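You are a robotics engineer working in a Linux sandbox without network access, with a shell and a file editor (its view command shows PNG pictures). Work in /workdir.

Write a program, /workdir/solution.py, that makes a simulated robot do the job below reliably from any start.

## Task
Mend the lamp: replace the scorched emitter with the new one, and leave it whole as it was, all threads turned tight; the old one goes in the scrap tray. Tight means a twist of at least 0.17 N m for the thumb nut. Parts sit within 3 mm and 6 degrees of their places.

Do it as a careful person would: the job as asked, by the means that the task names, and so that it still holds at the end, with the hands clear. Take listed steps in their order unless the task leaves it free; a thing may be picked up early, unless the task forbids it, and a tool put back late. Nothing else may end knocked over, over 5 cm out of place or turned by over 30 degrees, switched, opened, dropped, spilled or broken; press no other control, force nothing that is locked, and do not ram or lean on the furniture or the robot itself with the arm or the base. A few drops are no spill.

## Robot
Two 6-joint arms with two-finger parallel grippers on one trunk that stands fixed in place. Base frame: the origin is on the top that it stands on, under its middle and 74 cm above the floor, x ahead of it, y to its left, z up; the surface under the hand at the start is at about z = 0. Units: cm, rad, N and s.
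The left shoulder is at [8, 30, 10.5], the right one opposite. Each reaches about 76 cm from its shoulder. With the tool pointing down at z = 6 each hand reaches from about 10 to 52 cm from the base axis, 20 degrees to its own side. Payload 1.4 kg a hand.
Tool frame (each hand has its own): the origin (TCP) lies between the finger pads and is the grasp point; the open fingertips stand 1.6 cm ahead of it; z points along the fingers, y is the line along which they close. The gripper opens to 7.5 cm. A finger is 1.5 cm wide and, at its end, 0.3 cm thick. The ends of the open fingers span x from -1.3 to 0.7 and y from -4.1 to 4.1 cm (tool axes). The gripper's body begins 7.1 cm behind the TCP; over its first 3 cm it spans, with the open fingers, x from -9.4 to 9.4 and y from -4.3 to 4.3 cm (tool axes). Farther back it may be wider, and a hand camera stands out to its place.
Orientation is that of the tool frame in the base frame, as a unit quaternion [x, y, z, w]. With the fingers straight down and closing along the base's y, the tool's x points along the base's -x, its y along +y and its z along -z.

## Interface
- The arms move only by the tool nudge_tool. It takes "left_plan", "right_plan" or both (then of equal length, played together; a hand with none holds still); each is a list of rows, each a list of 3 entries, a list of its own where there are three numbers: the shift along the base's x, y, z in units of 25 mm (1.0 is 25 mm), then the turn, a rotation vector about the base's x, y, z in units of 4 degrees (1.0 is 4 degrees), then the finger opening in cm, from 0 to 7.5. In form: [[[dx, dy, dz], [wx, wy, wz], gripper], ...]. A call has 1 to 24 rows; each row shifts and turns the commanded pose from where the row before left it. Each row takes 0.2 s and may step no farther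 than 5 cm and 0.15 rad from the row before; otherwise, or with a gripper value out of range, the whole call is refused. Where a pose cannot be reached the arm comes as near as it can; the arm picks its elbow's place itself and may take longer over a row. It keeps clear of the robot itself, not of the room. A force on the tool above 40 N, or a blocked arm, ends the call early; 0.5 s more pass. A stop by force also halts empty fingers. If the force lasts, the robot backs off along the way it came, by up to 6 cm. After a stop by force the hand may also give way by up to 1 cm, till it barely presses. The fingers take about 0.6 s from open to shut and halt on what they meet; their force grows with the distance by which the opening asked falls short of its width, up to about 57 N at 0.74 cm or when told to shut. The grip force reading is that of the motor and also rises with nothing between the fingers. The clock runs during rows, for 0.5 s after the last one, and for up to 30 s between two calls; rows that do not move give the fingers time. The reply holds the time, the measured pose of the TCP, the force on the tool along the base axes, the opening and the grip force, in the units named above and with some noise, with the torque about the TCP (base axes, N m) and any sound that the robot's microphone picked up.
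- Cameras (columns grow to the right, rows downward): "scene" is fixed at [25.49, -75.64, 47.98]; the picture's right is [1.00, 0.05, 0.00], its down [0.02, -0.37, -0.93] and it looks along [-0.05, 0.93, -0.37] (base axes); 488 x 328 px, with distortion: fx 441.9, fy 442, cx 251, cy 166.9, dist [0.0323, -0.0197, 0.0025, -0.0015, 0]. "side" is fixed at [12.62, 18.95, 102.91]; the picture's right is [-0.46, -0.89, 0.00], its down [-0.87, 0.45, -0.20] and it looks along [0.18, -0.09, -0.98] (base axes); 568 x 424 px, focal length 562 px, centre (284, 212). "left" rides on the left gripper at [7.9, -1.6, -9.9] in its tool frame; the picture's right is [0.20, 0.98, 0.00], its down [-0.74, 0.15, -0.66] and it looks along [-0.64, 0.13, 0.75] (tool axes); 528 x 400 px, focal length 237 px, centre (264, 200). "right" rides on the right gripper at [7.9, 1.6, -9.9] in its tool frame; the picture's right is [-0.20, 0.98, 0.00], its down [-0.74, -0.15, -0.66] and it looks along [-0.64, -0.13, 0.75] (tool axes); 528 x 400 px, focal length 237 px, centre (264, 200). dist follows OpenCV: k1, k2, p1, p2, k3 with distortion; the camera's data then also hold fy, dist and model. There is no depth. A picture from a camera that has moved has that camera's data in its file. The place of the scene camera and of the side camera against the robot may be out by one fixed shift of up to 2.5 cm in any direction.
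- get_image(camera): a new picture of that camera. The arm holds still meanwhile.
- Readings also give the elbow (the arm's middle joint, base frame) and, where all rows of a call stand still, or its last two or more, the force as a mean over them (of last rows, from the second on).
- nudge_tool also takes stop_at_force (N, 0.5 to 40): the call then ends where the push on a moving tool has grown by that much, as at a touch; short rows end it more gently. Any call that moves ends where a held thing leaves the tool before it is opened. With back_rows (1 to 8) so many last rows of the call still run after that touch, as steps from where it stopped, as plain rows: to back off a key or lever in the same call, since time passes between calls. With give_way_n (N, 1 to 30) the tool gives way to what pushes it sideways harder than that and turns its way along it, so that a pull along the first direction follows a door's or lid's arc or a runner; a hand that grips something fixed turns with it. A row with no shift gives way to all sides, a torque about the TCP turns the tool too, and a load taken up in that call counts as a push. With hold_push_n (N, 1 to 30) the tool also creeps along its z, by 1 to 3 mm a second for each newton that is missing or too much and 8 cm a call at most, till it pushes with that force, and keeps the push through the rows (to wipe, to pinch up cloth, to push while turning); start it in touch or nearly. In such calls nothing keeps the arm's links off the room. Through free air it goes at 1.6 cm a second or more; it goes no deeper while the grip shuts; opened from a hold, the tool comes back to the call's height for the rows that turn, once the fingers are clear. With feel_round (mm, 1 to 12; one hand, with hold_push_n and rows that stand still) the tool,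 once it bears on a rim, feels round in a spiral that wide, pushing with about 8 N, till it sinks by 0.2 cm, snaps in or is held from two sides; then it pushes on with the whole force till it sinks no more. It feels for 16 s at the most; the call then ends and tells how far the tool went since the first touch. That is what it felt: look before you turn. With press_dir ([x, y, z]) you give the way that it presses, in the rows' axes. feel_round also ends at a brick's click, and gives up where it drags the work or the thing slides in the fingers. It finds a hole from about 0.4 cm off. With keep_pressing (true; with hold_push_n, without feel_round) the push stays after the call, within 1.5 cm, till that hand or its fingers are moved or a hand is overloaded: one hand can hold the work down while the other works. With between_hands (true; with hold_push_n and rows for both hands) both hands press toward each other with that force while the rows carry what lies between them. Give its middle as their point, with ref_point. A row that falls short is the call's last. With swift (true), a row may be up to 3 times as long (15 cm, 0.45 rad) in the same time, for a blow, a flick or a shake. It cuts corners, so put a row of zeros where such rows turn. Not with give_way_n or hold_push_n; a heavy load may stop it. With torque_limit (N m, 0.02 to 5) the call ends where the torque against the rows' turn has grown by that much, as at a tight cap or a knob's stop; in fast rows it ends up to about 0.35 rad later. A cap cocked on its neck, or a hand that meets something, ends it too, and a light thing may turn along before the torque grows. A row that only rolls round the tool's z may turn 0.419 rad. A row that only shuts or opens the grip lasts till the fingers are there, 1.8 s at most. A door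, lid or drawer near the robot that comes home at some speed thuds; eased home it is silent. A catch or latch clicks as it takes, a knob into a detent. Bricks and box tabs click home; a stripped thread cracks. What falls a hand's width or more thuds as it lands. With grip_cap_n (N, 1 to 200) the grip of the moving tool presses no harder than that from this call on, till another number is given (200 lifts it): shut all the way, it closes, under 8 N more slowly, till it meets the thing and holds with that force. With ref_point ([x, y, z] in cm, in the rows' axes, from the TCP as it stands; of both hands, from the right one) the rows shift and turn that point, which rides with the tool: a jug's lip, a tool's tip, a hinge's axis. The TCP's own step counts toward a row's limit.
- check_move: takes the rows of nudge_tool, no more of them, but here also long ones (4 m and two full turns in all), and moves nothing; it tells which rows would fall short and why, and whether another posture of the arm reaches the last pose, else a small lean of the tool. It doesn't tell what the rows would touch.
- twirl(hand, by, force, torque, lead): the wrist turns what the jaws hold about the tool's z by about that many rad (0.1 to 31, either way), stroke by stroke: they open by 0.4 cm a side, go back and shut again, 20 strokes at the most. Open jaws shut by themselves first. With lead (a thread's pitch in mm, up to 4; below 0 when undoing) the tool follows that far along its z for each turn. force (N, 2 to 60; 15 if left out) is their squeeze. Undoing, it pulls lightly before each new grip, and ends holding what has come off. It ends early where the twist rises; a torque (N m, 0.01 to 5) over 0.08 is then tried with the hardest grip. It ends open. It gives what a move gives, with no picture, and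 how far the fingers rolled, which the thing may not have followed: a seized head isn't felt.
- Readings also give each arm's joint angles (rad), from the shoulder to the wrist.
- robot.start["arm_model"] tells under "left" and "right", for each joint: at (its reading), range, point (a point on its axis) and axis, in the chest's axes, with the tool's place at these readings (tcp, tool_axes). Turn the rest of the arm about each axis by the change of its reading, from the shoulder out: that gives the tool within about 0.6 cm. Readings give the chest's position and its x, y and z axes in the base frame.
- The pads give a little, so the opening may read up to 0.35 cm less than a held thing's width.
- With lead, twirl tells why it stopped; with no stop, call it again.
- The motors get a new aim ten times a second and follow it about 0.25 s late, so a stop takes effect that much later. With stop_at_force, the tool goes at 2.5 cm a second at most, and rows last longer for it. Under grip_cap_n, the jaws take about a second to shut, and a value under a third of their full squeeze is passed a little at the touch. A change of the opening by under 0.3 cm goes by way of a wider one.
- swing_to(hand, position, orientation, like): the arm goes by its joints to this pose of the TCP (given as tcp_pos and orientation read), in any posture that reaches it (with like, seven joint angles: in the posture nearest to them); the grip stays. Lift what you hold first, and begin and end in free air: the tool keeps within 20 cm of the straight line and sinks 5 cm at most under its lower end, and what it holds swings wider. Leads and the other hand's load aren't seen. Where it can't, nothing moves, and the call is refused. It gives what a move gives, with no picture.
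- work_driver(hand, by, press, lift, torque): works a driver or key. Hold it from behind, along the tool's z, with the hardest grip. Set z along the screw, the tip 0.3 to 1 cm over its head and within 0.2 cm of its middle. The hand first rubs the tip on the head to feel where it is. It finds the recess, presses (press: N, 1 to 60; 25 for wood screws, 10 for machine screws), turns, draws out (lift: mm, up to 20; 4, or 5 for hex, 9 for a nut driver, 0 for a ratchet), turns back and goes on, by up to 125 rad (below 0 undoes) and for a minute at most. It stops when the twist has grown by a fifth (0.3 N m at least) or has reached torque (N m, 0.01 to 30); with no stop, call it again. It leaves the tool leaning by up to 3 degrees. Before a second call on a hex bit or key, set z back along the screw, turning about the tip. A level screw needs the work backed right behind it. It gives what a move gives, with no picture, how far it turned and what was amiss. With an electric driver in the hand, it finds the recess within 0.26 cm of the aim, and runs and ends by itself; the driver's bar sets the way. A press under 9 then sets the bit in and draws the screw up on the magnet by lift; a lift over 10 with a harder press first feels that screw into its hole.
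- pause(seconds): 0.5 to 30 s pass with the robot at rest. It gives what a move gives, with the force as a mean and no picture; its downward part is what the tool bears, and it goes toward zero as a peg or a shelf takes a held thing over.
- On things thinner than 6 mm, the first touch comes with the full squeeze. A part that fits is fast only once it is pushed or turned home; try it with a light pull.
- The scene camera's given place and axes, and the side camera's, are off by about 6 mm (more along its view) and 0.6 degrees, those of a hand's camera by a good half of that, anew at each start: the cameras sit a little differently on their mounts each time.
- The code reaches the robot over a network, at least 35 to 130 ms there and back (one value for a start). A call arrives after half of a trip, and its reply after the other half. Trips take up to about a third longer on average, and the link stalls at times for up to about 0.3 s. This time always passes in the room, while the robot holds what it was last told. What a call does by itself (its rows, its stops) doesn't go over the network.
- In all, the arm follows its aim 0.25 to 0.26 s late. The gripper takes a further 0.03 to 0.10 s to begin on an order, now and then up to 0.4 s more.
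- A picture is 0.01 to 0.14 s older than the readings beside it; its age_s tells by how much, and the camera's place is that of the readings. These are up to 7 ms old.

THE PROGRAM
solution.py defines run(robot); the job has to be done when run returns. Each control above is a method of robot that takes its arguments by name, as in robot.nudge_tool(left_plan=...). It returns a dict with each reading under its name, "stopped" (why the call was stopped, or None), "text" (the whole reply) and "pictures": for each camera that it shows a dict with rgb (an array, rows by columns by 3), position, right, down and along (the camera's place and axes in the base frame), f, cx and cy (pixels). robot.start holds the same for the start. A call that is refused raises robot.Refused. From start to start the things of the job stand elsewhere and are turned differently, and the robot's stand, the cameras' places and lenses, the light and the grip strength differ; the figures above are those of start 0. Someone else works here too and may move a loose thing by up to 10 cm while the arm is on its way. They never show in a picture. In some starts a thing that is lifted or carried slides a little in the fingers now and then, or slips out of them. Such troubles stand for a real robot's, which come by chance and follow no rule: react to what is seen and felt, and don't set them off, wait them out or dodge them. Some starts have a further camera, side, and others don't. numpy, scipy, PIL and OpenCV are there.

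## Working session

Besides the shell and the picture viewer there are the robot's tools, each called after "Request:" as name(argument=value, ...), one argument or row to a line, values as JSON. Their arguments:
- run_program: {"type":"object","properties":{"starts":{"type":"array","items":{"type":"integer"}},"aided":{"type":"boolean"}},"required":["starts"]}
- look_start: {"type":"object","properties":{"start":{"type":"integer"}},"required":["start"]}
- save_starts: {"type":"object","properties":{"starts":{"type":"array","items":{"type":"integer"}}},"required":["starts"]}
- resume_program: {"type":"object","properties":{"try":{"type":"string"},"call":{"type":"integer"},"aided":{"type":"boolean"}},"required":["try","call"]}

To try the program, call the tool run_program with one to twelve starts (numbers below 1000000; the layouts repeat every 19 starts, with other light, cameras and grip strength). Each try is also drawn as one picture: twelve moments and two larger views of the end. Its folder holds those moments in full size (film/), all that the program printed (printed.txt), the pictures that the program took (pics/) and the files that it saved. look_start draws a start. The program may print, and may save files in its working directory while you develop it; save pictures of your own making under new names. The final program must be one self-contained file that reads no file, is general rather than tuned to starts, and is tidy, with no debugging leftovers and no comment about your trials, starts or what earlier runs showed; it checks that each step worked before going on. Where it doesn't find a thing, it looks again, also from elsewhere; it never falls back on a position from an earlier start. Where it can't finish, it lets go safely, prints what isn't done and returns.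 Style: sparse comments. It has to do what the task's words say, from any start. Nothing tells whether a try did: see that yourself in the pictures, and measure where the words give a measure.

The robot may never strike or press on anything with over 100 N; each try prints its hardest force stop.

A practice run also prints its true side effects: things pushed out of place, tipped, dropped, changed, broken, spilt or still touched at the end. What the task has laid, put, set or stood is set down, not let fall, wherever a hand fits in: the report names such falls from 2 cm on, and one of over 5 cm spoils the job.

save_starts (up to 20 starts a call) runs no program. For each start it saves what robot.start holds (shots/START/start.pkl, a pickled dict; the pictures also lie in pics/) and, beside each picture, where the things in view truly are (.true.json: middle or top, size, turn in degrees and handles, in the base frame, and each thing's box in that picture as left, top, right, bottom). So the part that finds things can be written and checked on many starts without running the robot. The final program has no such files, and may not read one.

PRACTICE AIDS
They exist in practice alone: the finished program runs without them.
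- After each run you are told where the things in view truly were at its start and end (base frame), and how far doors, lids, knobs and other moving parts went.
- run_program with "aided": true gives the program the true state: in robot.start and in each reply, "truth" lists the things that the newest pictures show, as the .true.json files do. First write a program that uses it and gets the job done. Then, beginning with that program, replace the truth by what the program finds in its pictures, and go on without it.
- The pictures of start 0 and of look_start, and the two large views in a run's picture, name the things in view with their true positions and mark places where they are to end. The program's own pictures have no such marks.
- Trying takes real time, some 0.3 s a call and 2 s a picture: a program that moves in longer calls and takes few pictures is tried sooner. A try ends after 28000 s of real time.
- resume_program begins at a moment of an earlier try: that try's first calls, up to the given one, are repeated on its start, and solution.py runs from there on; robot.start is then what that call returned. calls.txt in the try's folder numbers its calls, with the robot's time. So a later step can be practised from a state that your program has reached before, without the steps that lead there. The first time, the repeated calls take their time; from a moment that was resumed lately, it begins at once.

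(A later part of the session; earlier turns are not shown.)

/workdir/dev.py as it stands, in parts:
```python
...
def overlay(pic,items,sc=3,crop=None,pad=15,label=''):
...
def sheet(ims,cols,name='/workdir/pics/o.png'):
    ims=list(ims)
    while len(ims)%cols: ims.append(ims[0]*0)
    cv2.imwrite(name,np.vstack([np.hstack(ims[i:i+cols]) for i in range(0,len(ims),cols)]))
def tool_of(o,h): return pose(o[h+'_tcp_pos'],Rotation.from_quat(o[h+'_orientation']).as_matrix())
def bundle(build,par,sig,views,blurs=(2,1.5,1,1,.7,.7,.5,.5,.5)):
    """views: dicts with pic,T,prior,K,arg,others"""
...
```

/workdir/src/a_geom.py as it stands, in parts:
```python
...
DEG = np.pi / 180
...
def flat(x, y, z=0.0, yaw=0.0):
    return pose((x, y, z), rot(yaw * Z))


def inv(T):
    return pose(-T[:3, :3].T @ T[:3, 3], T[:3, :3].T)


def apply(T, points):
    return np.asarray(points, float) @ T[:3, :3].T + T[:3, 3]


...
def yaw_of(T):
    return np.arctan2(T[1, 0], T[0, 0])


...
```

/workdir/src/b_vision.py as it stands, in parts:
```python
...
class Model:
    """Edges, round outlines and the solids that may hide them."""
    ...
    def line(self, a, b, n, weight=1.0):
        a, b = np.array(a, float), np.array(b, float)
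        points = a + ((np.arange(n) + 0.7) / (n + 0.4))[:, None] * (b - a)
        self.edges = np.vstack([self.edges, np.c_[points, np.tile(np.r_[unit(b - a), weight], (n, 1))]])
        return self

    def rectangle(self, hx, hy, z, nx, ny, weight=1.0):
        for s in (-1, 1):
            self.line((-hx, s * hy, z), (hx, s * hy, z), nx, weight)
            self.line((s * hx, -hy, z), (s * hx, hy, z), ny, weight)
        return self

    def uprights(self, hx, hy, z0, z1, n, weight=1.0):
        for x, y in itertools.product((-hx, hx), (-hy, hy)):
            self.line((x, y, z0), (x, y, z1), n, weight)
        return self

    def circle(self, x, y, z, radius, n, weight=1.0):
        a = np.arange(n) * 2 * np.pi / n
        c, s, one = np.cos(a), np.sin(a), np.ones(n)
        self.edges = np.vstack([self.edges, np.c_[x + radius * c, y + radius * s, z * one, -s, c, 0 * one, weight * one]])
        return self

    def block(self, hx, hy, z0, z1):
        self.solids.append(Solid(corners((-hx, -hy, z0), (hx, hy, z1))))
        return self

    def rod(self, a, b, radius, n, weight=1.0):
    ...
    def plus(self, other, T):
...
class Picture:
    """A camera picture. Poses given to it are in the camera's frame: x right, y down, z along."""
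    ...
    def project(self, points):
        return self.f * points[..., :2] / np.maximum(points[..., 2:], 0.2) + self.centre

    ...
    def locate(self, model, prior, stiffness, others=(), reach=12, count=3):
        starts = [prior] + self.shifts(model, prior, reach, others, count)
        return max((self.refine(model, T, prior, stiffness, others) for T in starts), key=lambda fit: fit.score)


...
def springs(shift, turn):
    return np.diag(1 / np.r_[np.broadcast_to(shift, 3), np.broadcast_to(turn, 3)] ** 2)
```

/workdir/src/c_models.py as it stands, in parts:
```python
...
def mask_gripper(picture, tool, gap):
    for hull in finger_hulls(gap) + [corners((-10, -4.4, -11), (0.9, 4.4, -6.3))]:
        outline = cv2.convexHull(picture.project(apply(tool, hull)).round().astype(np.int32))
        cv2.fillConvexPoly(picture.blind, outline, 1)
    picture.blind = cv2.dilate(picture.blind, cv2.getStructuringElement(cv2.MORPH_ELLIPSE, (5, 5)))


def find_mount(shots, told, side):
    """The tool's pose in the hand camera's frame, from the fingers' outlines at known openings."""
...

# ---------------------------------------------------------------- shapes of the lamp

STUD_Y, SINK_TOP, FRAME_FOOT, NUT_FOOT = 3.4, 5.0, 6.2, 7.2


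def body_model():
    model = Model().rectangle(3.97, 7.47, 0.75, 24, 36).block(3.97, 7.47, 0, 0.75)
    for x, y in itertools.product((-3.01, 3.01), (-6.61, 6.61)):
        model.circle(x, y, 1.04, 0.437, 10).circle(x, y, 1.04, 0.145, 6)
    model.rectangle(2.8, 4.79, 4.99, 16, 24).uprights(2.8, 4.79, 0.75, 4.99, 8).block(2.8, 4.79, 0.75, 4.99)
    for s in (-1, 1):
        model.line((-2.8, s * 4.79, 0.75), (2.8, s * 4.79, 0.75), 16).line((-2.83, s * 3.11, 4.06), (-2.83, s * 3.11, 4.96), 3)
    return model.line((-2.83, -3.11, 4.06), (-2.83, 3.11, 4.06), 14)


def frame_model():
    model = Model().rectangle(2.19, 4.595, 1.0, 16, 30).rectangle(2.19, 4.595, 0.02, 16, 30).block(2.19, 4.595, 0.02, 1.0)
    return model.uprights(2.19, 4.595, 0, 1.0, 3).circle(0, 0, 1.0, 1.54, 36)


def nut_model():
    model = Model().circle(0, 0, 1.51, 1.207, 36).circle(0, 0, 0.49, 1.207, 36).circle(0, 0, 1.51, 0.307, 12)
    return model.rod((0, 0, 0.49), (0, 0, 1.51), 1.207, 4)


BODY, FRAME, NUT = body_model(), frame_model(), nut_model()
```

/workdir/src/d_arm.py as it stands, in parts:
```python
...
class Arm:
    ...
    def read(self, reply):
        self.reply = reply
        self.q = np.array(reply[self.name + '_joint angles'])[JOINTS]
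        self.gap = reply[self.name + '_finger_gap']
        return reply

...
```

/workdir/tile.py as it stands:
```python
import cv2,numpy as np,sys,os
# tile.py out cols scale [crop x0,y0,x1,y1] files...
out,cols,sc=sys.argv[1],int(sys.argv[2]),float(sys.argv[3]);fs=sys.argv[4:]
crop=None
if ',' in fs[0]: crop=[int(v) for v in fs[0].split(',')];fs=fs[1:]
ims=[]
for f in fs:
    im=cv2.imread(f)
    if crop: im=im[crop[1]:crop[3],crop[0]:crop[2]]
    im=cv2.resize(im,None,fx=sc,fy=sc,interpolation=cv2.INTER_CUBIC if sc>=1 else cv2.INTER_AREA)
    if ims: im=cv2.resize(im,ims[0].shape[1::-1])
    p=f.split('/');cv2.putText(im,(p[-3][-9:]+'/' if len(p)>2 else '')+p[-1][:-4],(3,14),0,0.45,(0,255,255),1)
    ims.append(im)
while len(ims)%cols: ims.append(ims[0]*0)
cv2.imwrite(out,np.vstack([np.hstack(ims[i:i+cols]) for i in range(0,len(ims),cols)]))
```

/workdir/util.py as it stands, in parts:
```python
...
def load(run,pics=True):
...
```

View /workdir/pics/o.png

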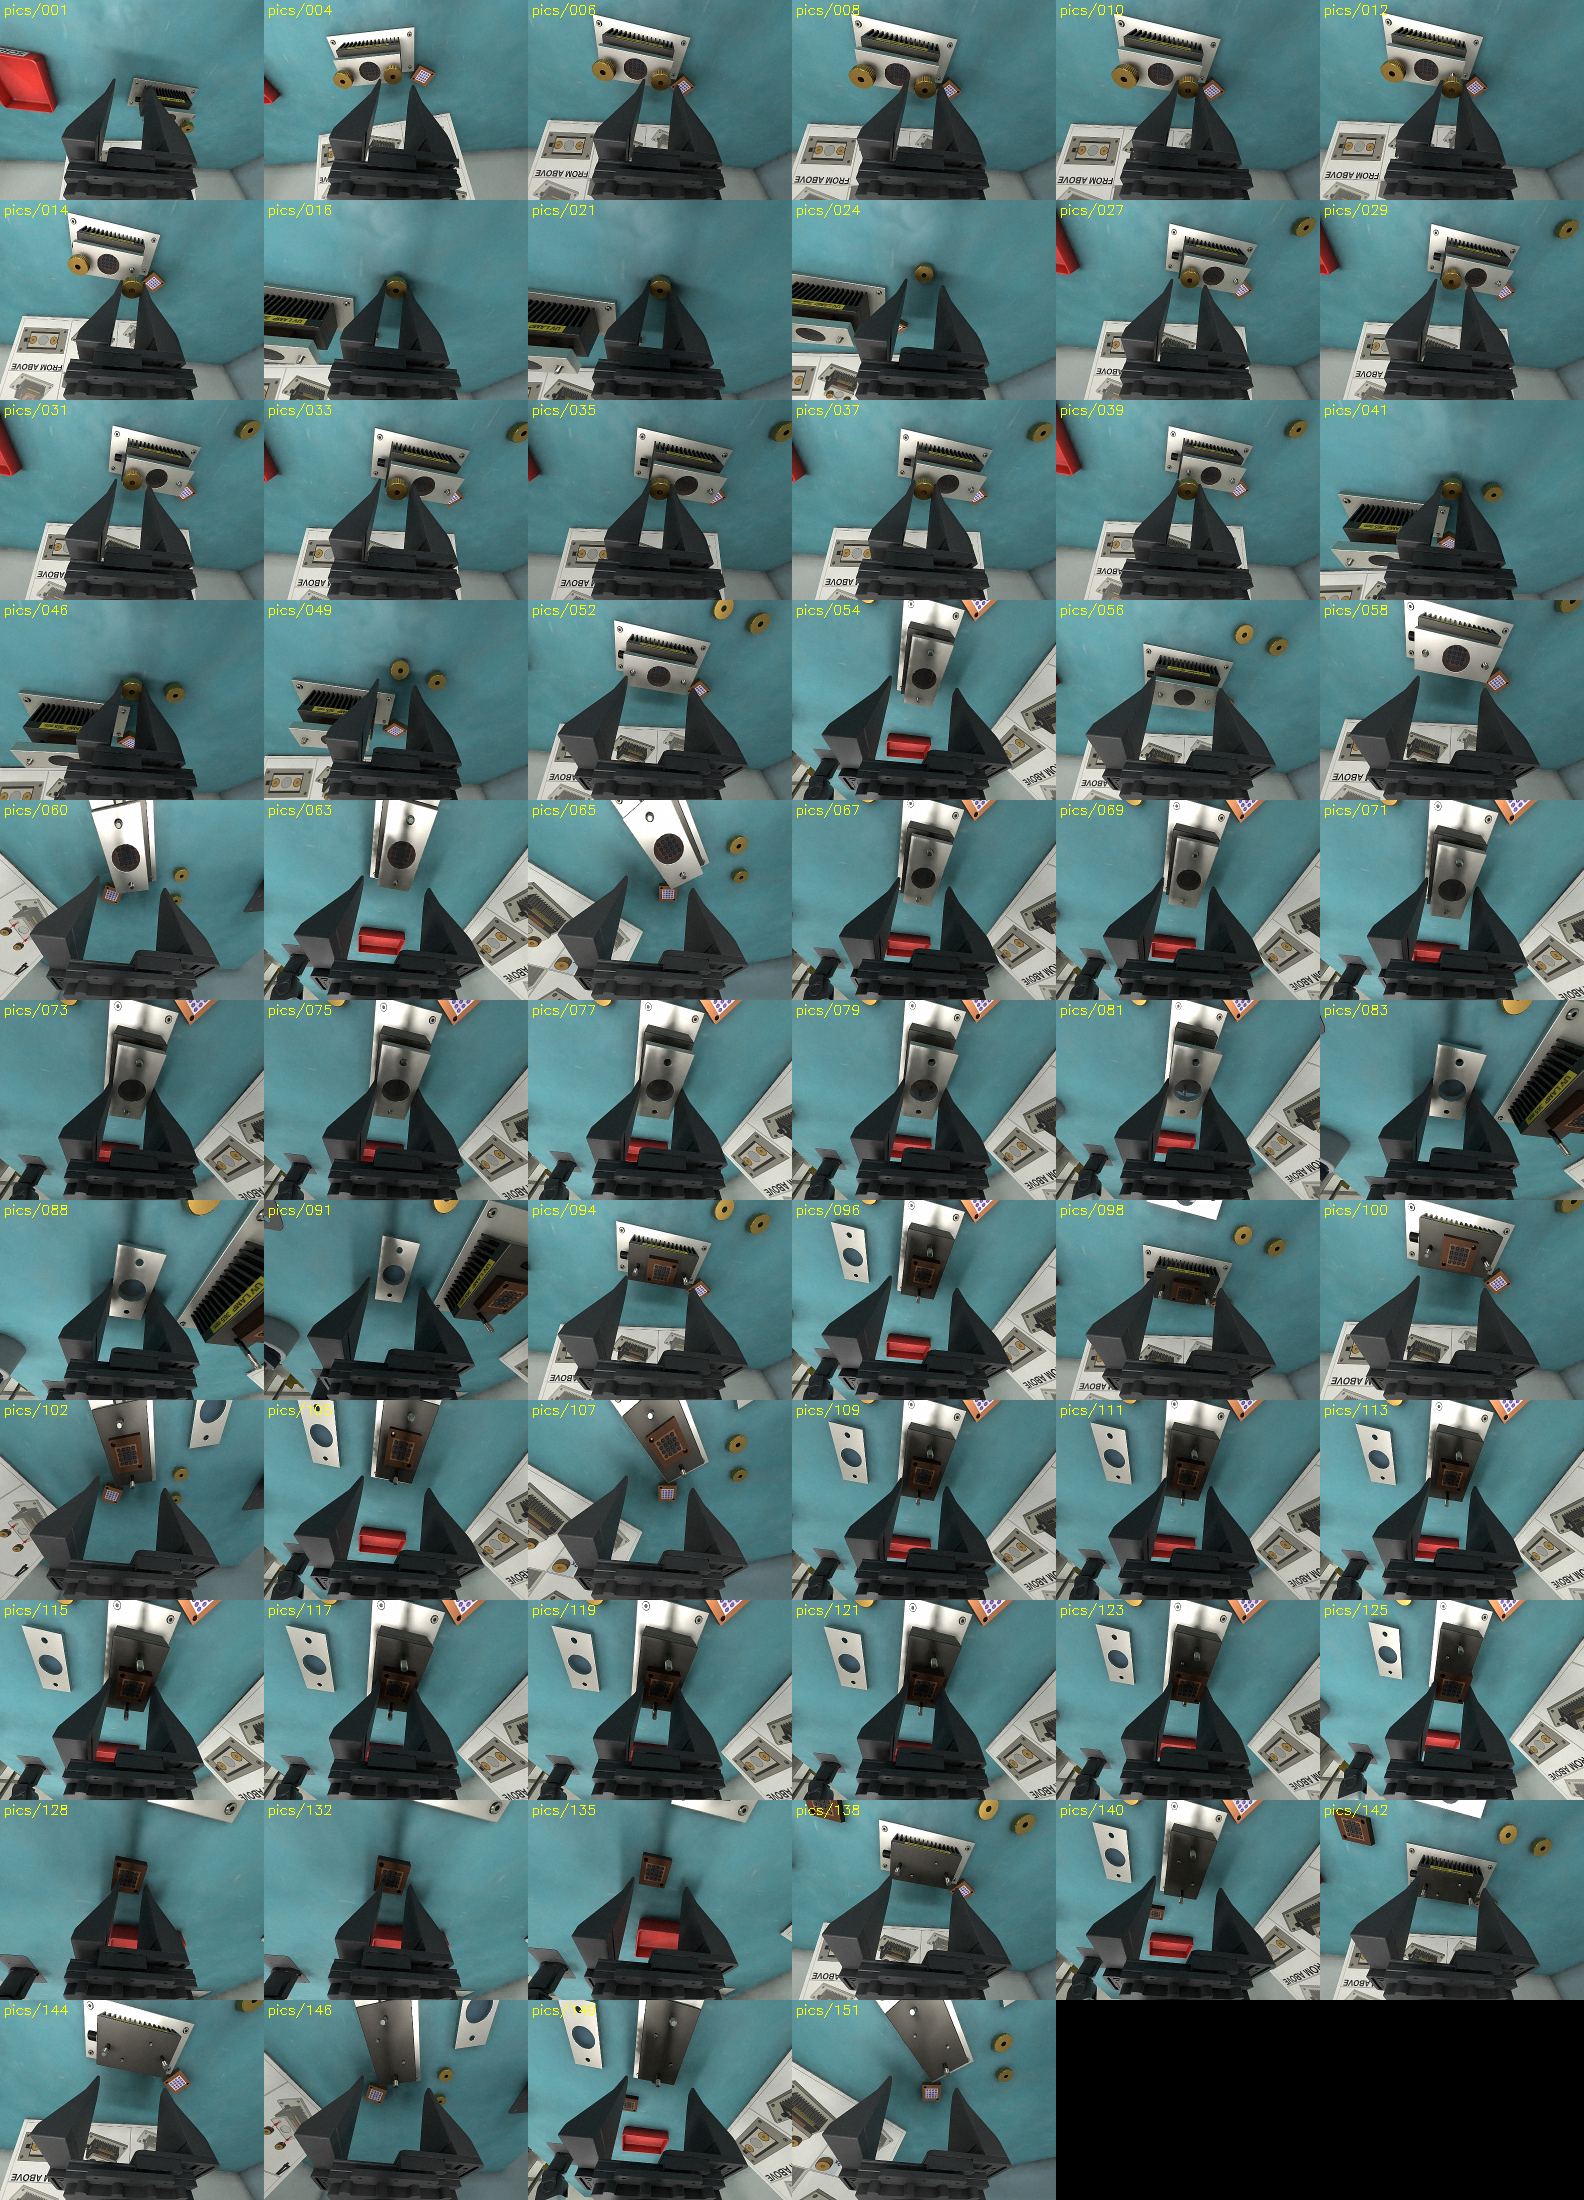

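```bash
cd /workdir; python3 tile.py pics/o.png 3 2.4 160,0,400,230 pics/r13/{144,151,100,107,065,125}.png
```

```text
(no output)
```

View /workdir/pics/o.png

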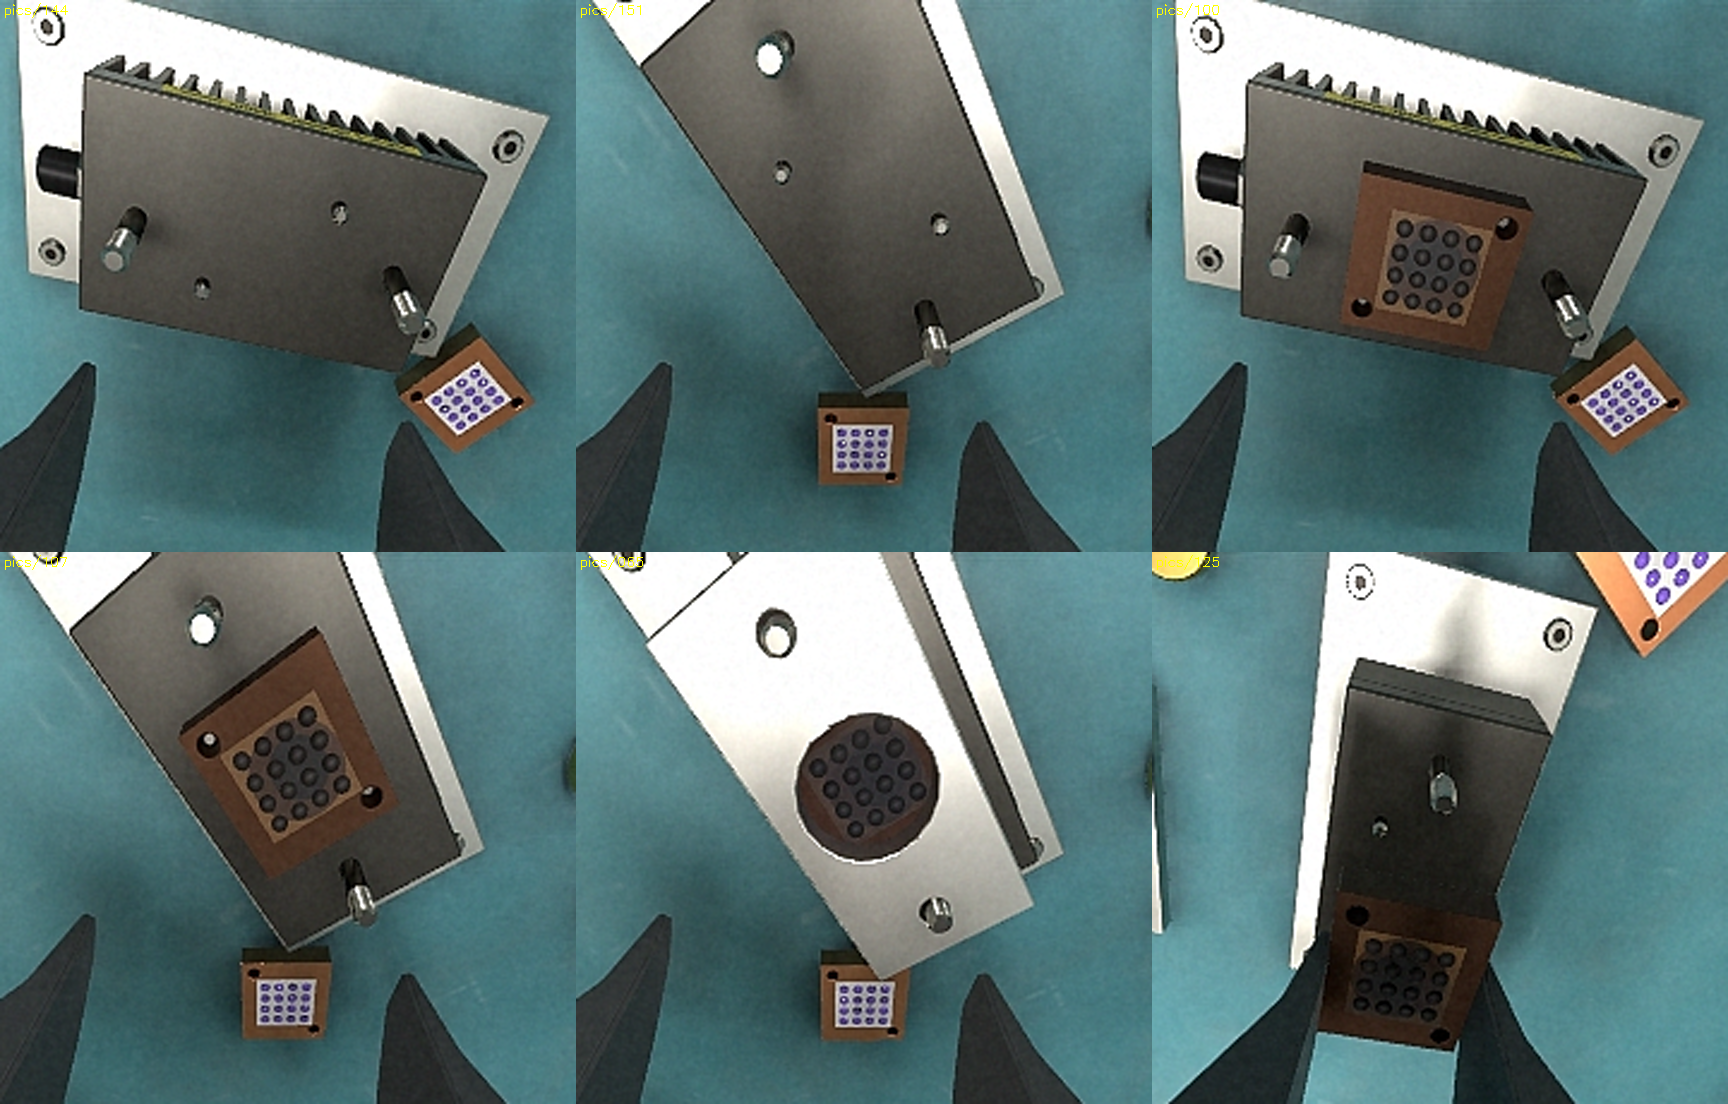

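```bash
cd /workdir; cat > z6.py <<'E'
from dev import *
L=load(13);st=load(12)[0][2];p0=Picture(st['pictures']['left'])
mount=find_mount([(p0,7.5)],inv(p0.told)@tool_of(st,'left'),1).T
def pic(i):
    o=L[i-1][2];p=Picture(L[i][2]['pictures']['left']);mask_gripper(p,mount,o['left_finger_gap']);p.tool=tool_of(o,'left');p.world=mount@inv(p.tool);return p
par=dict(sr=.3,sz=7.9,st=.25,px=1.35,py=1.55,pr=.18,pz=5.7,pt=.12,ex=1.8,ey=2,hx=1.35,hy=1.55,hr=.27,lx=1.15,ly=1.15,lz=6.22,dp=.55,dr=.2,dz=6.25,fh=.4)
def build(p,a):
    globals().update(p);m=body_model()
    for s in (-1,1):
        m.rod((0,s*3.4,5),(0,s*3.4,sz),sr,14).circle(0,s*3.4,sz,st,12)
        if a==0: m.rod((-s*px,s*py,5),(-s*px,s*py,pz),pr,3).circle(-s*px,s*py,pz,pt,10).circle(-s*px,s*py,5,pr,10)
        if a==1: m.circle(-s*hx,s*hy,6.2,hr,14)
        if a==2: m.circle(0,s*3.4,7.2,fh,16)
    if a==1:
        m.rectangle(ex,ey,6.2,14,14).rectangle(ex,ey,5,14,14).uprights(ex,ey,5,6.2,4).block(ex,ey,5,6.2).rectangle(lx,ly,lz,10,10)
        for i,j in itertools.product((-1.5,-.5,.5,1.5),repeat=2): m.circle(i*dp,j*dp,dz,dr,8)
    if a==2: m=m.plus(FRAME,flat(0,0,6.2))
    return m
if __name__=='__main__':
  V=[];W=flat(33.8,19.5)
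  for a,ids in ((0,(138,140,142,144,146,149,151)),(1,(94,96,98,100,102,105,107,113,115)),(2,(52,54,56,58,60,63,65,71))):
    for i in ids:
        p=pic(i);T=p.world@W
        f=p.locate(build(par,a),T,springs(1,.1),reach=25)
        V.append(dict(s=[(p,a,())],T=f.T,prior=T,K=springs(1,.1)))
  par=bundle(build,par,{'*':.1},V)
  print([round(v['fit'].support,2) for v in V])
  sheet([overlay(V[i]['s'][0][0],[(build(par,V[i]['s'][0][1]),V[i]['T'])],3.4,[160,160]) for i in (3,6,10,13,15,19)],3)
E
python3 z6.py
```

```text
sr=0.294(0.001) sz=7.878(0.005) st=0.211(0.002) px=1.308(0.003) py=1.509(0.003) pr=0.195(0.003) pz=5.469(0.012) pt=0.157(0.003) ex=1.802(0.002) ey=2.004(0.002) hx=1.307(0.003) hy=1.500(0.003) hr=0.242(0.002) lx=1.211(0.003) ly=1.214(0.003) lz=6.247(0.006) dp=0.562(0.001) dr=0.209(0.001) dz=6.251(0.004) fh=0.385(0.002)
[np.float64(0.74), np.float64(0.75), np.float64(0.73), np.float64(0.73), np.float64(0.7), np.float64(0.68), np.float64(0.75), np.float64(0.76), np.float64(0.69), np.float64(0.65), np.float64(0.78), np.float64(0.75), np.float64(0.7), np.float64(0.78), np.float64(0.67), np.float64(0.64), np.float64(0.78), np.float64(0.74), np.float64(0.74), np.float64(0.79), np.float64(0.74), np.float64(0.74), np.float64(0.76), np.float64(0.74)]
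```

View /workdir/pics/o.png

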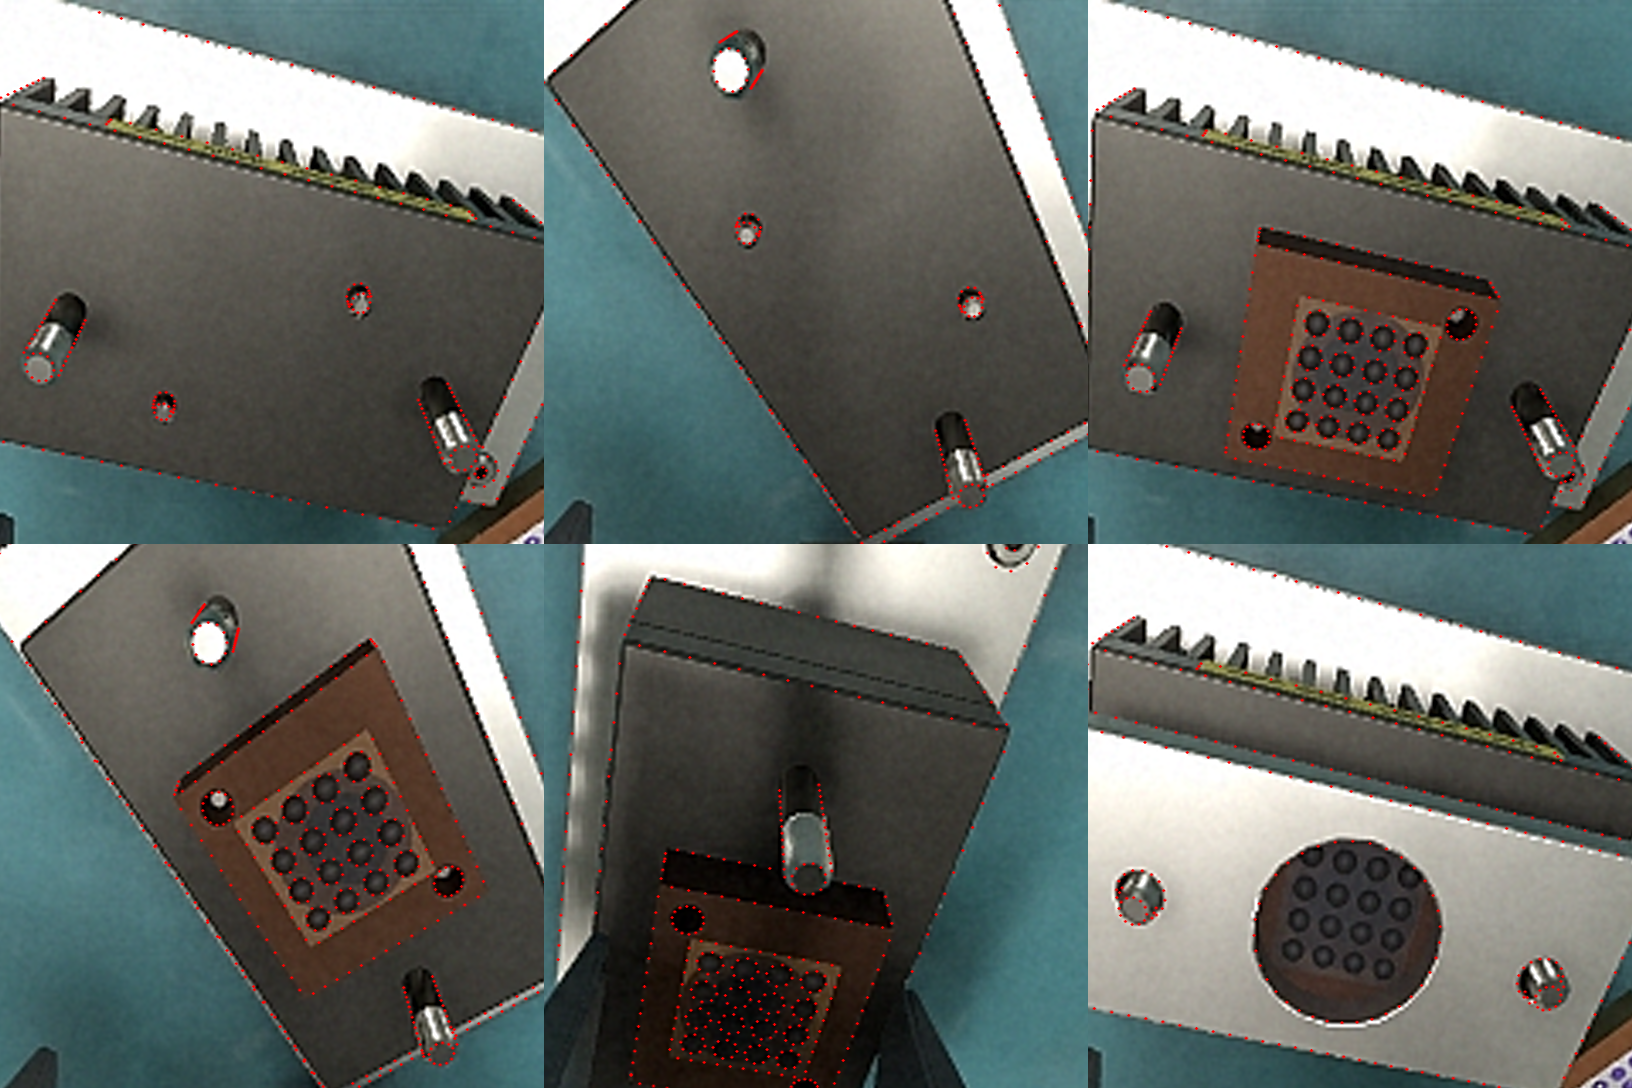

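```bash
cd /workdir; python3 - <<'E'
s=open('src/c_models.py').read()
i=s.index('# ---------------------------------------------------------------- shapes of the lamp')
s=s[:i]+'''# ---------------------------------------------------------------- shapes of the lamp

STUD_Y, STUD_TOP, PIN_TOP = 3.4, 7.9, 5.6
SINK_TOP, FRAME_FOOT, NUT_FOOT = 5.0, 6.2, 7.2


def body_model():
    model = Model().rectangle(3.97, 7.47, 0.75, 24, 36).block(3.97, 7.47, 0, 0.75)
    for x, y in itertools.product((-3.01, 3.01), (-6.61, 6.61)):
        model.circle(x, y, 1.04, 0.437, 10).circle(x, y, 1.04, 0.145, 6)
    model.rectangle(2.8, 4.79, 4.99, 16, 24).uprights(2.8, 4.79, 0.75, 4.99, 8).block(2.8, 4.79, 0.75, 4.99)
    for s in (-1, 1):
        model.line((-2.8, s * 4.79, 0.75), (2.8, s * 4.79, 0.75), 16).line((-2.83, s * 3.11, 4.06), (-2.83, s * 3.11, 4.96), 3)
        model.rod((0, s * STUD_Y, SINK_TOP), (0, s * STUD_Y, 7.75), 0.294, 12).circle(0, s * STUD_Y, 7.88, 0.211, 12)
    return model.line((-2.83, -3.11, 4.06), (-2.83, 3.11, 4.06), 14)


def emitter_model():
    model = Model().rectangle(1.8, 2.0, 1.2, 14, 14).rectangle(1.8, 2.0, 0.01, 14, 14).block(1.8, 2.0, 0.01, 1.2)
    model.uprights(1.8, 2.0, 0, 1.2, 4).rectangle(1.212, 1.212, 1.247, 10, 10)
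    for x, y in itertools.product(0.562 * np.arange(-1.5, 2), repeat=2):
        model.circle(x, y, 1.25, 0.209, 8, 0.3)
    return model.circle(-1.305, 1.5, 1.2, 0.242, 14).circle(1.305, -1.5, 1.2, 0.242, 14)


def frame_model():
    model = Model().rectangle(2.19, 4.595, 1.0, 16, 30).rectangle(2.19, 4.595, 0.02, 16, 30).block(2.19, 4.595, 0.02, 1.0)
    model.uprights(2.19, 4.595, 0, 1.0, 3).circle(0, 0, 1.0, 1.54, 36)
    return model.circle(0, STUD_Y, 1.0, 0.385, 14).circle(0, -STUD_Y, 1.0, 0.385, 14)


def nut_model():
    model = Model().circle(0, 0, 1.51, 1.207, 36).circle(0, 0, 0.49, 1.207, 36).circle(0, 0, 1.51, 0.307, 12)
    return model.rod((0, 0, 0.49), (0, 0, 1.51), 1.207, 4)


def tray_model():
    model = Model().rectangle(5.0, 6.5, 3.0, 24, 30).rectangle(4.7, 6.2, 3.0, 24, 30, 0.5).rectangle(5.0, 6.5, 0.0, 24, 30)
    return model.uprights(5.0, 6.5, 0, 3.0, 6).block(5.0, 6.5, 0, 3.0)


BODY, EMITTER, FRAME, NUT, TRAY = body_model(), emitter_model(), frame_model(), nut_model(), tray_model()
'''
open('src/c_models.py','w').write(s)
E
cat > z7.py <<'E'
from z6 import *
W=flat(33.8,19.5);ims=[]
for m,M,seat,ids in ((NUT,BODY.plus(FRAME,flat(0,0,6.2)),flat(0,3.4,7.8),(8,10,12,14,16,21)),(NUT,BODY.plus(FRAME,flat(0,0,6.2)),flat(0,-3.4,7.8),(33,35,37,39,41,46)),(FRAME,BODY,flat(0,0,6.2),(71,73,75,77,79,81,83,88)),(EMITTER,BODY,flat(0,0,5),(115,117,119,121,123,125))):
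    for k,i in enumerate(ids):
        p=pic(i)
        if k<2:
            f=p.locate(M.plus(m,seat),p.world@W,springs(1,.1),reach=25);H=f.T@seat;print('via lamp',(inv(mount)@H)[:3,3],(inv(mount)@H)[:2,2]/DEG)
        g=p.locate(m,H,springs(.3,.03));R=inv(mount)@g.T;g2=p.locate(m,H,springs(.3,(.003,.003,.03)));R2=inv(mount)@g2.T
        print(i,R[:3,3],R[:2,2]/DEG,round(yaw_of(R)/DEG,2),round(g.support,2),np.sqrt(np.diag(g.cov))[:3],R2[:3,3])
        if k in(2,4): ims.append(overlay(p,[(m,g.T)],3.4,[110,150]))
sheet(ims,4)
E
python3 z7.py
```

```text
via lamp [0.108 0.123 2.089] [-0.267 -0.17 ]
8 [0.182 0.122 2.071] [-3.006  0.333] 179.9 0.66 [0.041 0.018 0.045] [0.099 0.145 2.126]
via lamp [0.117 0.017 2.072] [-0.396  0.011]
10 [0.13  0.011 2.079] [-2.66   0.296] 179.97 0.77 [0.061 0.03  0.067] [0.03  0.028 2.16 ]
12 [0.163 0.007 2.045] [-2.91   0.397] 179.97 0.69 [0.058 0.029 0.065] [0.073 0.018 2.112]
14 [0.139 0.008 2.07 ] [-2.837  0.302] 179.96 0.75 [0.059 0.029 0.066] [0.049 0.019 2.138]
16 [0.155 0.007 2.049] [-2.533 -0.088] 179.96 0.75 [0.056 0.029 0.063] [0.093 0.008 2.086]
21 [0.17  0.023 2.01 ] [-1.79  -1.211] 179.92 0.71 [0.055 0.029 0.064] [0.127 0.001 2.036]
via lamp [-0.066  0.161  1.983] [-0.195 -0.214]
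33 [-0.073  0.205  2.043] [-1.97  -2.199] 179.94 0.67 [0.042 0.018 0.045] [-0.129  0.168  2.074]
via lamp [-0.039  0.016  1.965] [-0.304  0.274]
35 [-0.01   0.015  1.964] [-2.042 -0.337] -180.0 0.72 [0.062 0.031 0.069] [-0.079  0.007  2.017]
37 [0.022 0.013 1.938] [-2.976 -0.252] -179.98 0.72 [0.062 0.029 0.066] [-0.071  0.003  2.005]
39 [0.017 0.005 1.942] [-2.796 -0.071] 180.0 0.79 [0.06  0.029 0.065] [-0.067  0.001  2.   ]
41 [0.016 0.002 1.943] [-2.885  0.355] -179.98 0.73 [0.061 0.03  0.066] [-0.058  0.004  1.988]
46 [ 0.03  -0.007  1.924] [-2.956  0.649] -179.98 0.75 [0.061 0.03  0.065] [-0.038 -0.004  1.962]
via lamp [ 0.062 -0.007  1.499] [-0.005  0.027]
71 [0.051 0.001 1.501] [0.256 0.058] 90.06 0.8 [0.007 0.009 0.015] [0.056 0.001 1.496]
via lamp [ 0.065 -0.009  1.454] [ 0.05  -0.056]
73 [0.051 0.005 1.464] [ 0.309 -0.005] 90.0 0.77 [0.008 0.01  0.016] [0.056 0.004 1.457]
75 [0.047 0.009 1.467] [ 0.41  -0.005] 89.98 0.81 [0.008 0.01  0.016] [0.054 0.008 1.458]
77 [0.045 0.005 1.47 ] [0.317 0.213] 90.03 0.82 [0.008 0.01  0.016] [0.05  0.007 1.465]
79 [0.047 0.    1.466] [0.288 0.261] 90.06 0.81 [0.008 0.01  0.016] [0.05  0.003 1.462]
81 [0.032 0.01  1.487] [0.506 0.205] 90.08 0.76 [0.008 0.01  0.016] [0.043 0.008 1.471]
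83 [0.024 0.012 1.498] [ 0.711 -0.13 ] 90.1 0.79 [0.008 0.01  0.016] [0.04  0.007 1.476]
88 [0.015 0.018 1.507] [ 0.788 -0.338] 90.0 0.81 [0.008 0.01  0.016] [0.035 0.01  1.481]
via lamp [ 0.11  -0.02   2.001] [-0.904  0.334]
115 [ 0.12  -0.021  1.976] [-0.504  0.231] 90.1 0.61 [0.011 0.021 0.026] [ 0.136 -0.025  1.961]
via lamp [ 0.11  -0.014  1.986] [-0.887  0.404]
117 [0.11  0.002 1.966] [-0.29   0.288] 90.2 0.58 [0.014 0.023 0.03 ] [ 0.134 -0.004  1.944]
119 [0.11  0.001 1.962] [-0.194  0.254] 90.17 0.59 [0.014 0.023 0.029] [ 0.14  -0.006  1.933]
121 [0.091 0.01  1.991] [-0.209  0.146] 90.18 0.58 [0.014 0.025 0.031] [ 0.126 -0.     1.955]
123 [0.076 0.013 2.015] [-0.152  0.197] 90.15 0.63 [0.013 0.025 0.031] [0.117 0.002 1.972]
125 [0.068 0.017 2.025] [-0.126  0.071] 90.19 0.63 [0.014 0.027 0.033] [0.109 0.005 1.982]
```

View /workdir/pics/o.png

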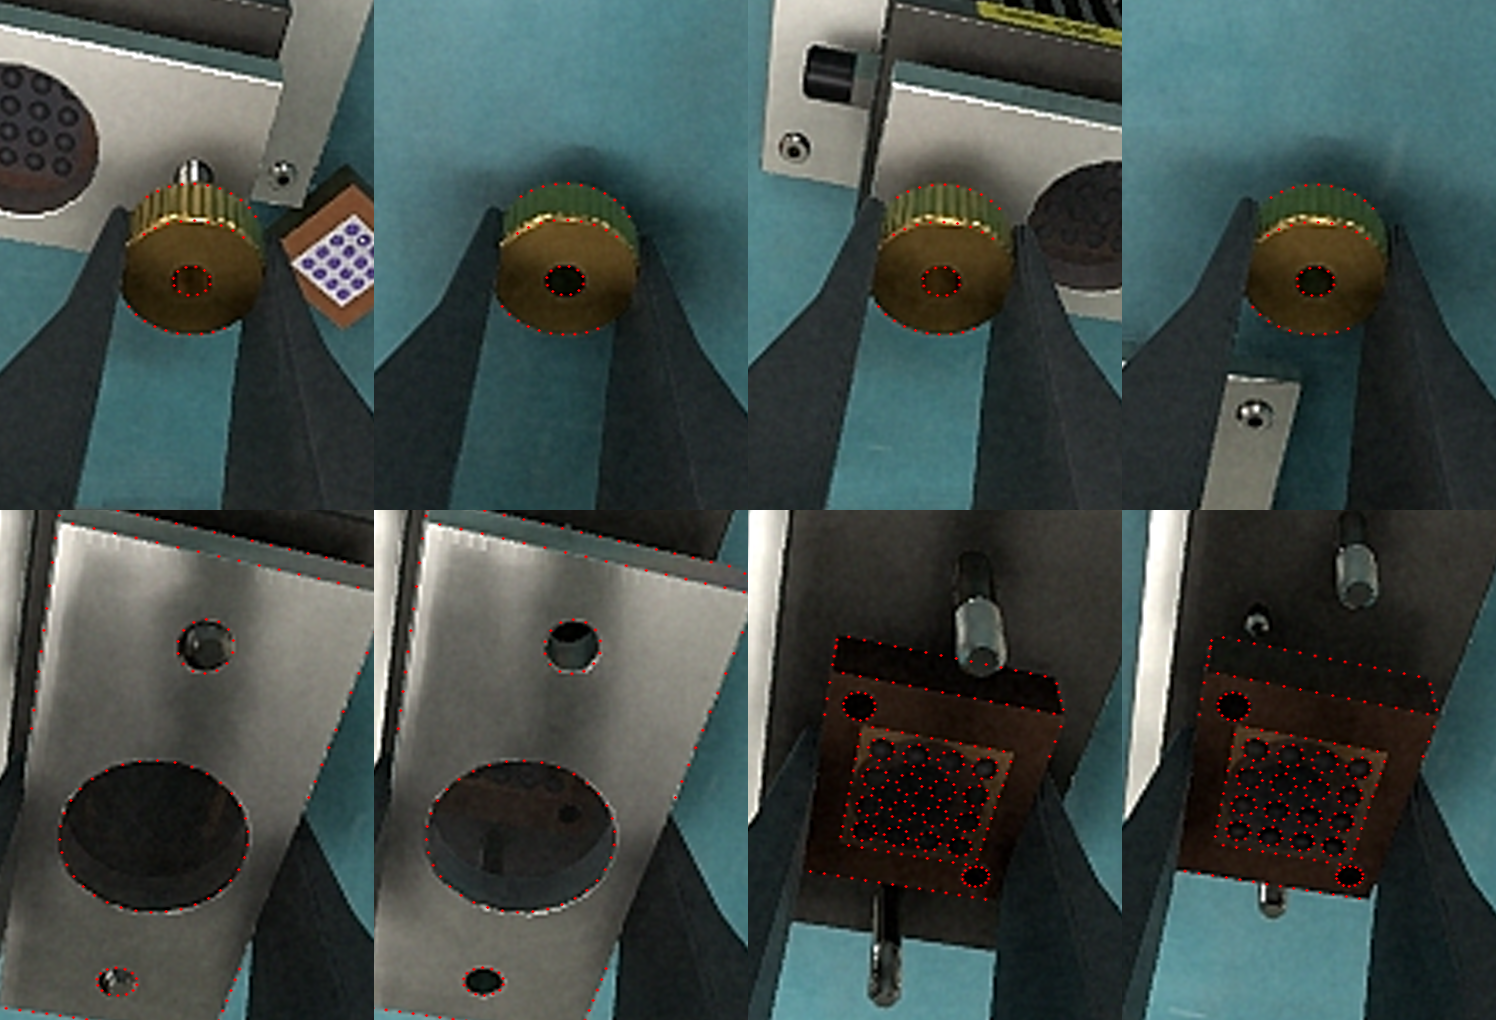

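```bash
cd /workdir; cat > z8.py <<'E'
from z6 import *
import z6
W=flat(33.8,19.5)
L12=load(12)
def pic12(i):
    o=L12[i-1][2];p=Picture(L12[i][2]['pictures']['left']);mask_gripper(p,mount,o['left_finger_gap']);p.tool=tool_of(o,'left');p.world=mount@inv(p.tool);return p
ids=[i for i,(n,k,o) in enumerate(L12) if n=='get_image']
print(ids[:8])
ims=[]
for p,y,z in ((pic12(ids[3]),3.4,7.2),(pic12(ids[3]),-3.4,7.2),(pic(8),3.4,7.8),(pic(8),-3.4,7.8),(pic(10),3.4,7.8),(pic(35),-3.4,7.8)):
    f=p.locate(BODY.plus(FRAME,flat(0,0,6.2)),p.world@W,springs(1,.1),reach=25)
    c=p.project(apply(f.T,(0,y,z+1))).round().astype(int)
    ims.append(overlay(p,[],7,[c[0]-38,c[1]-38,c[0]+38,c[1]+38]))
sheet(ims,3)
E
python3 z8.py
```

```text
[2, 4, 6, 8, 13, 18, 24, 30]
```

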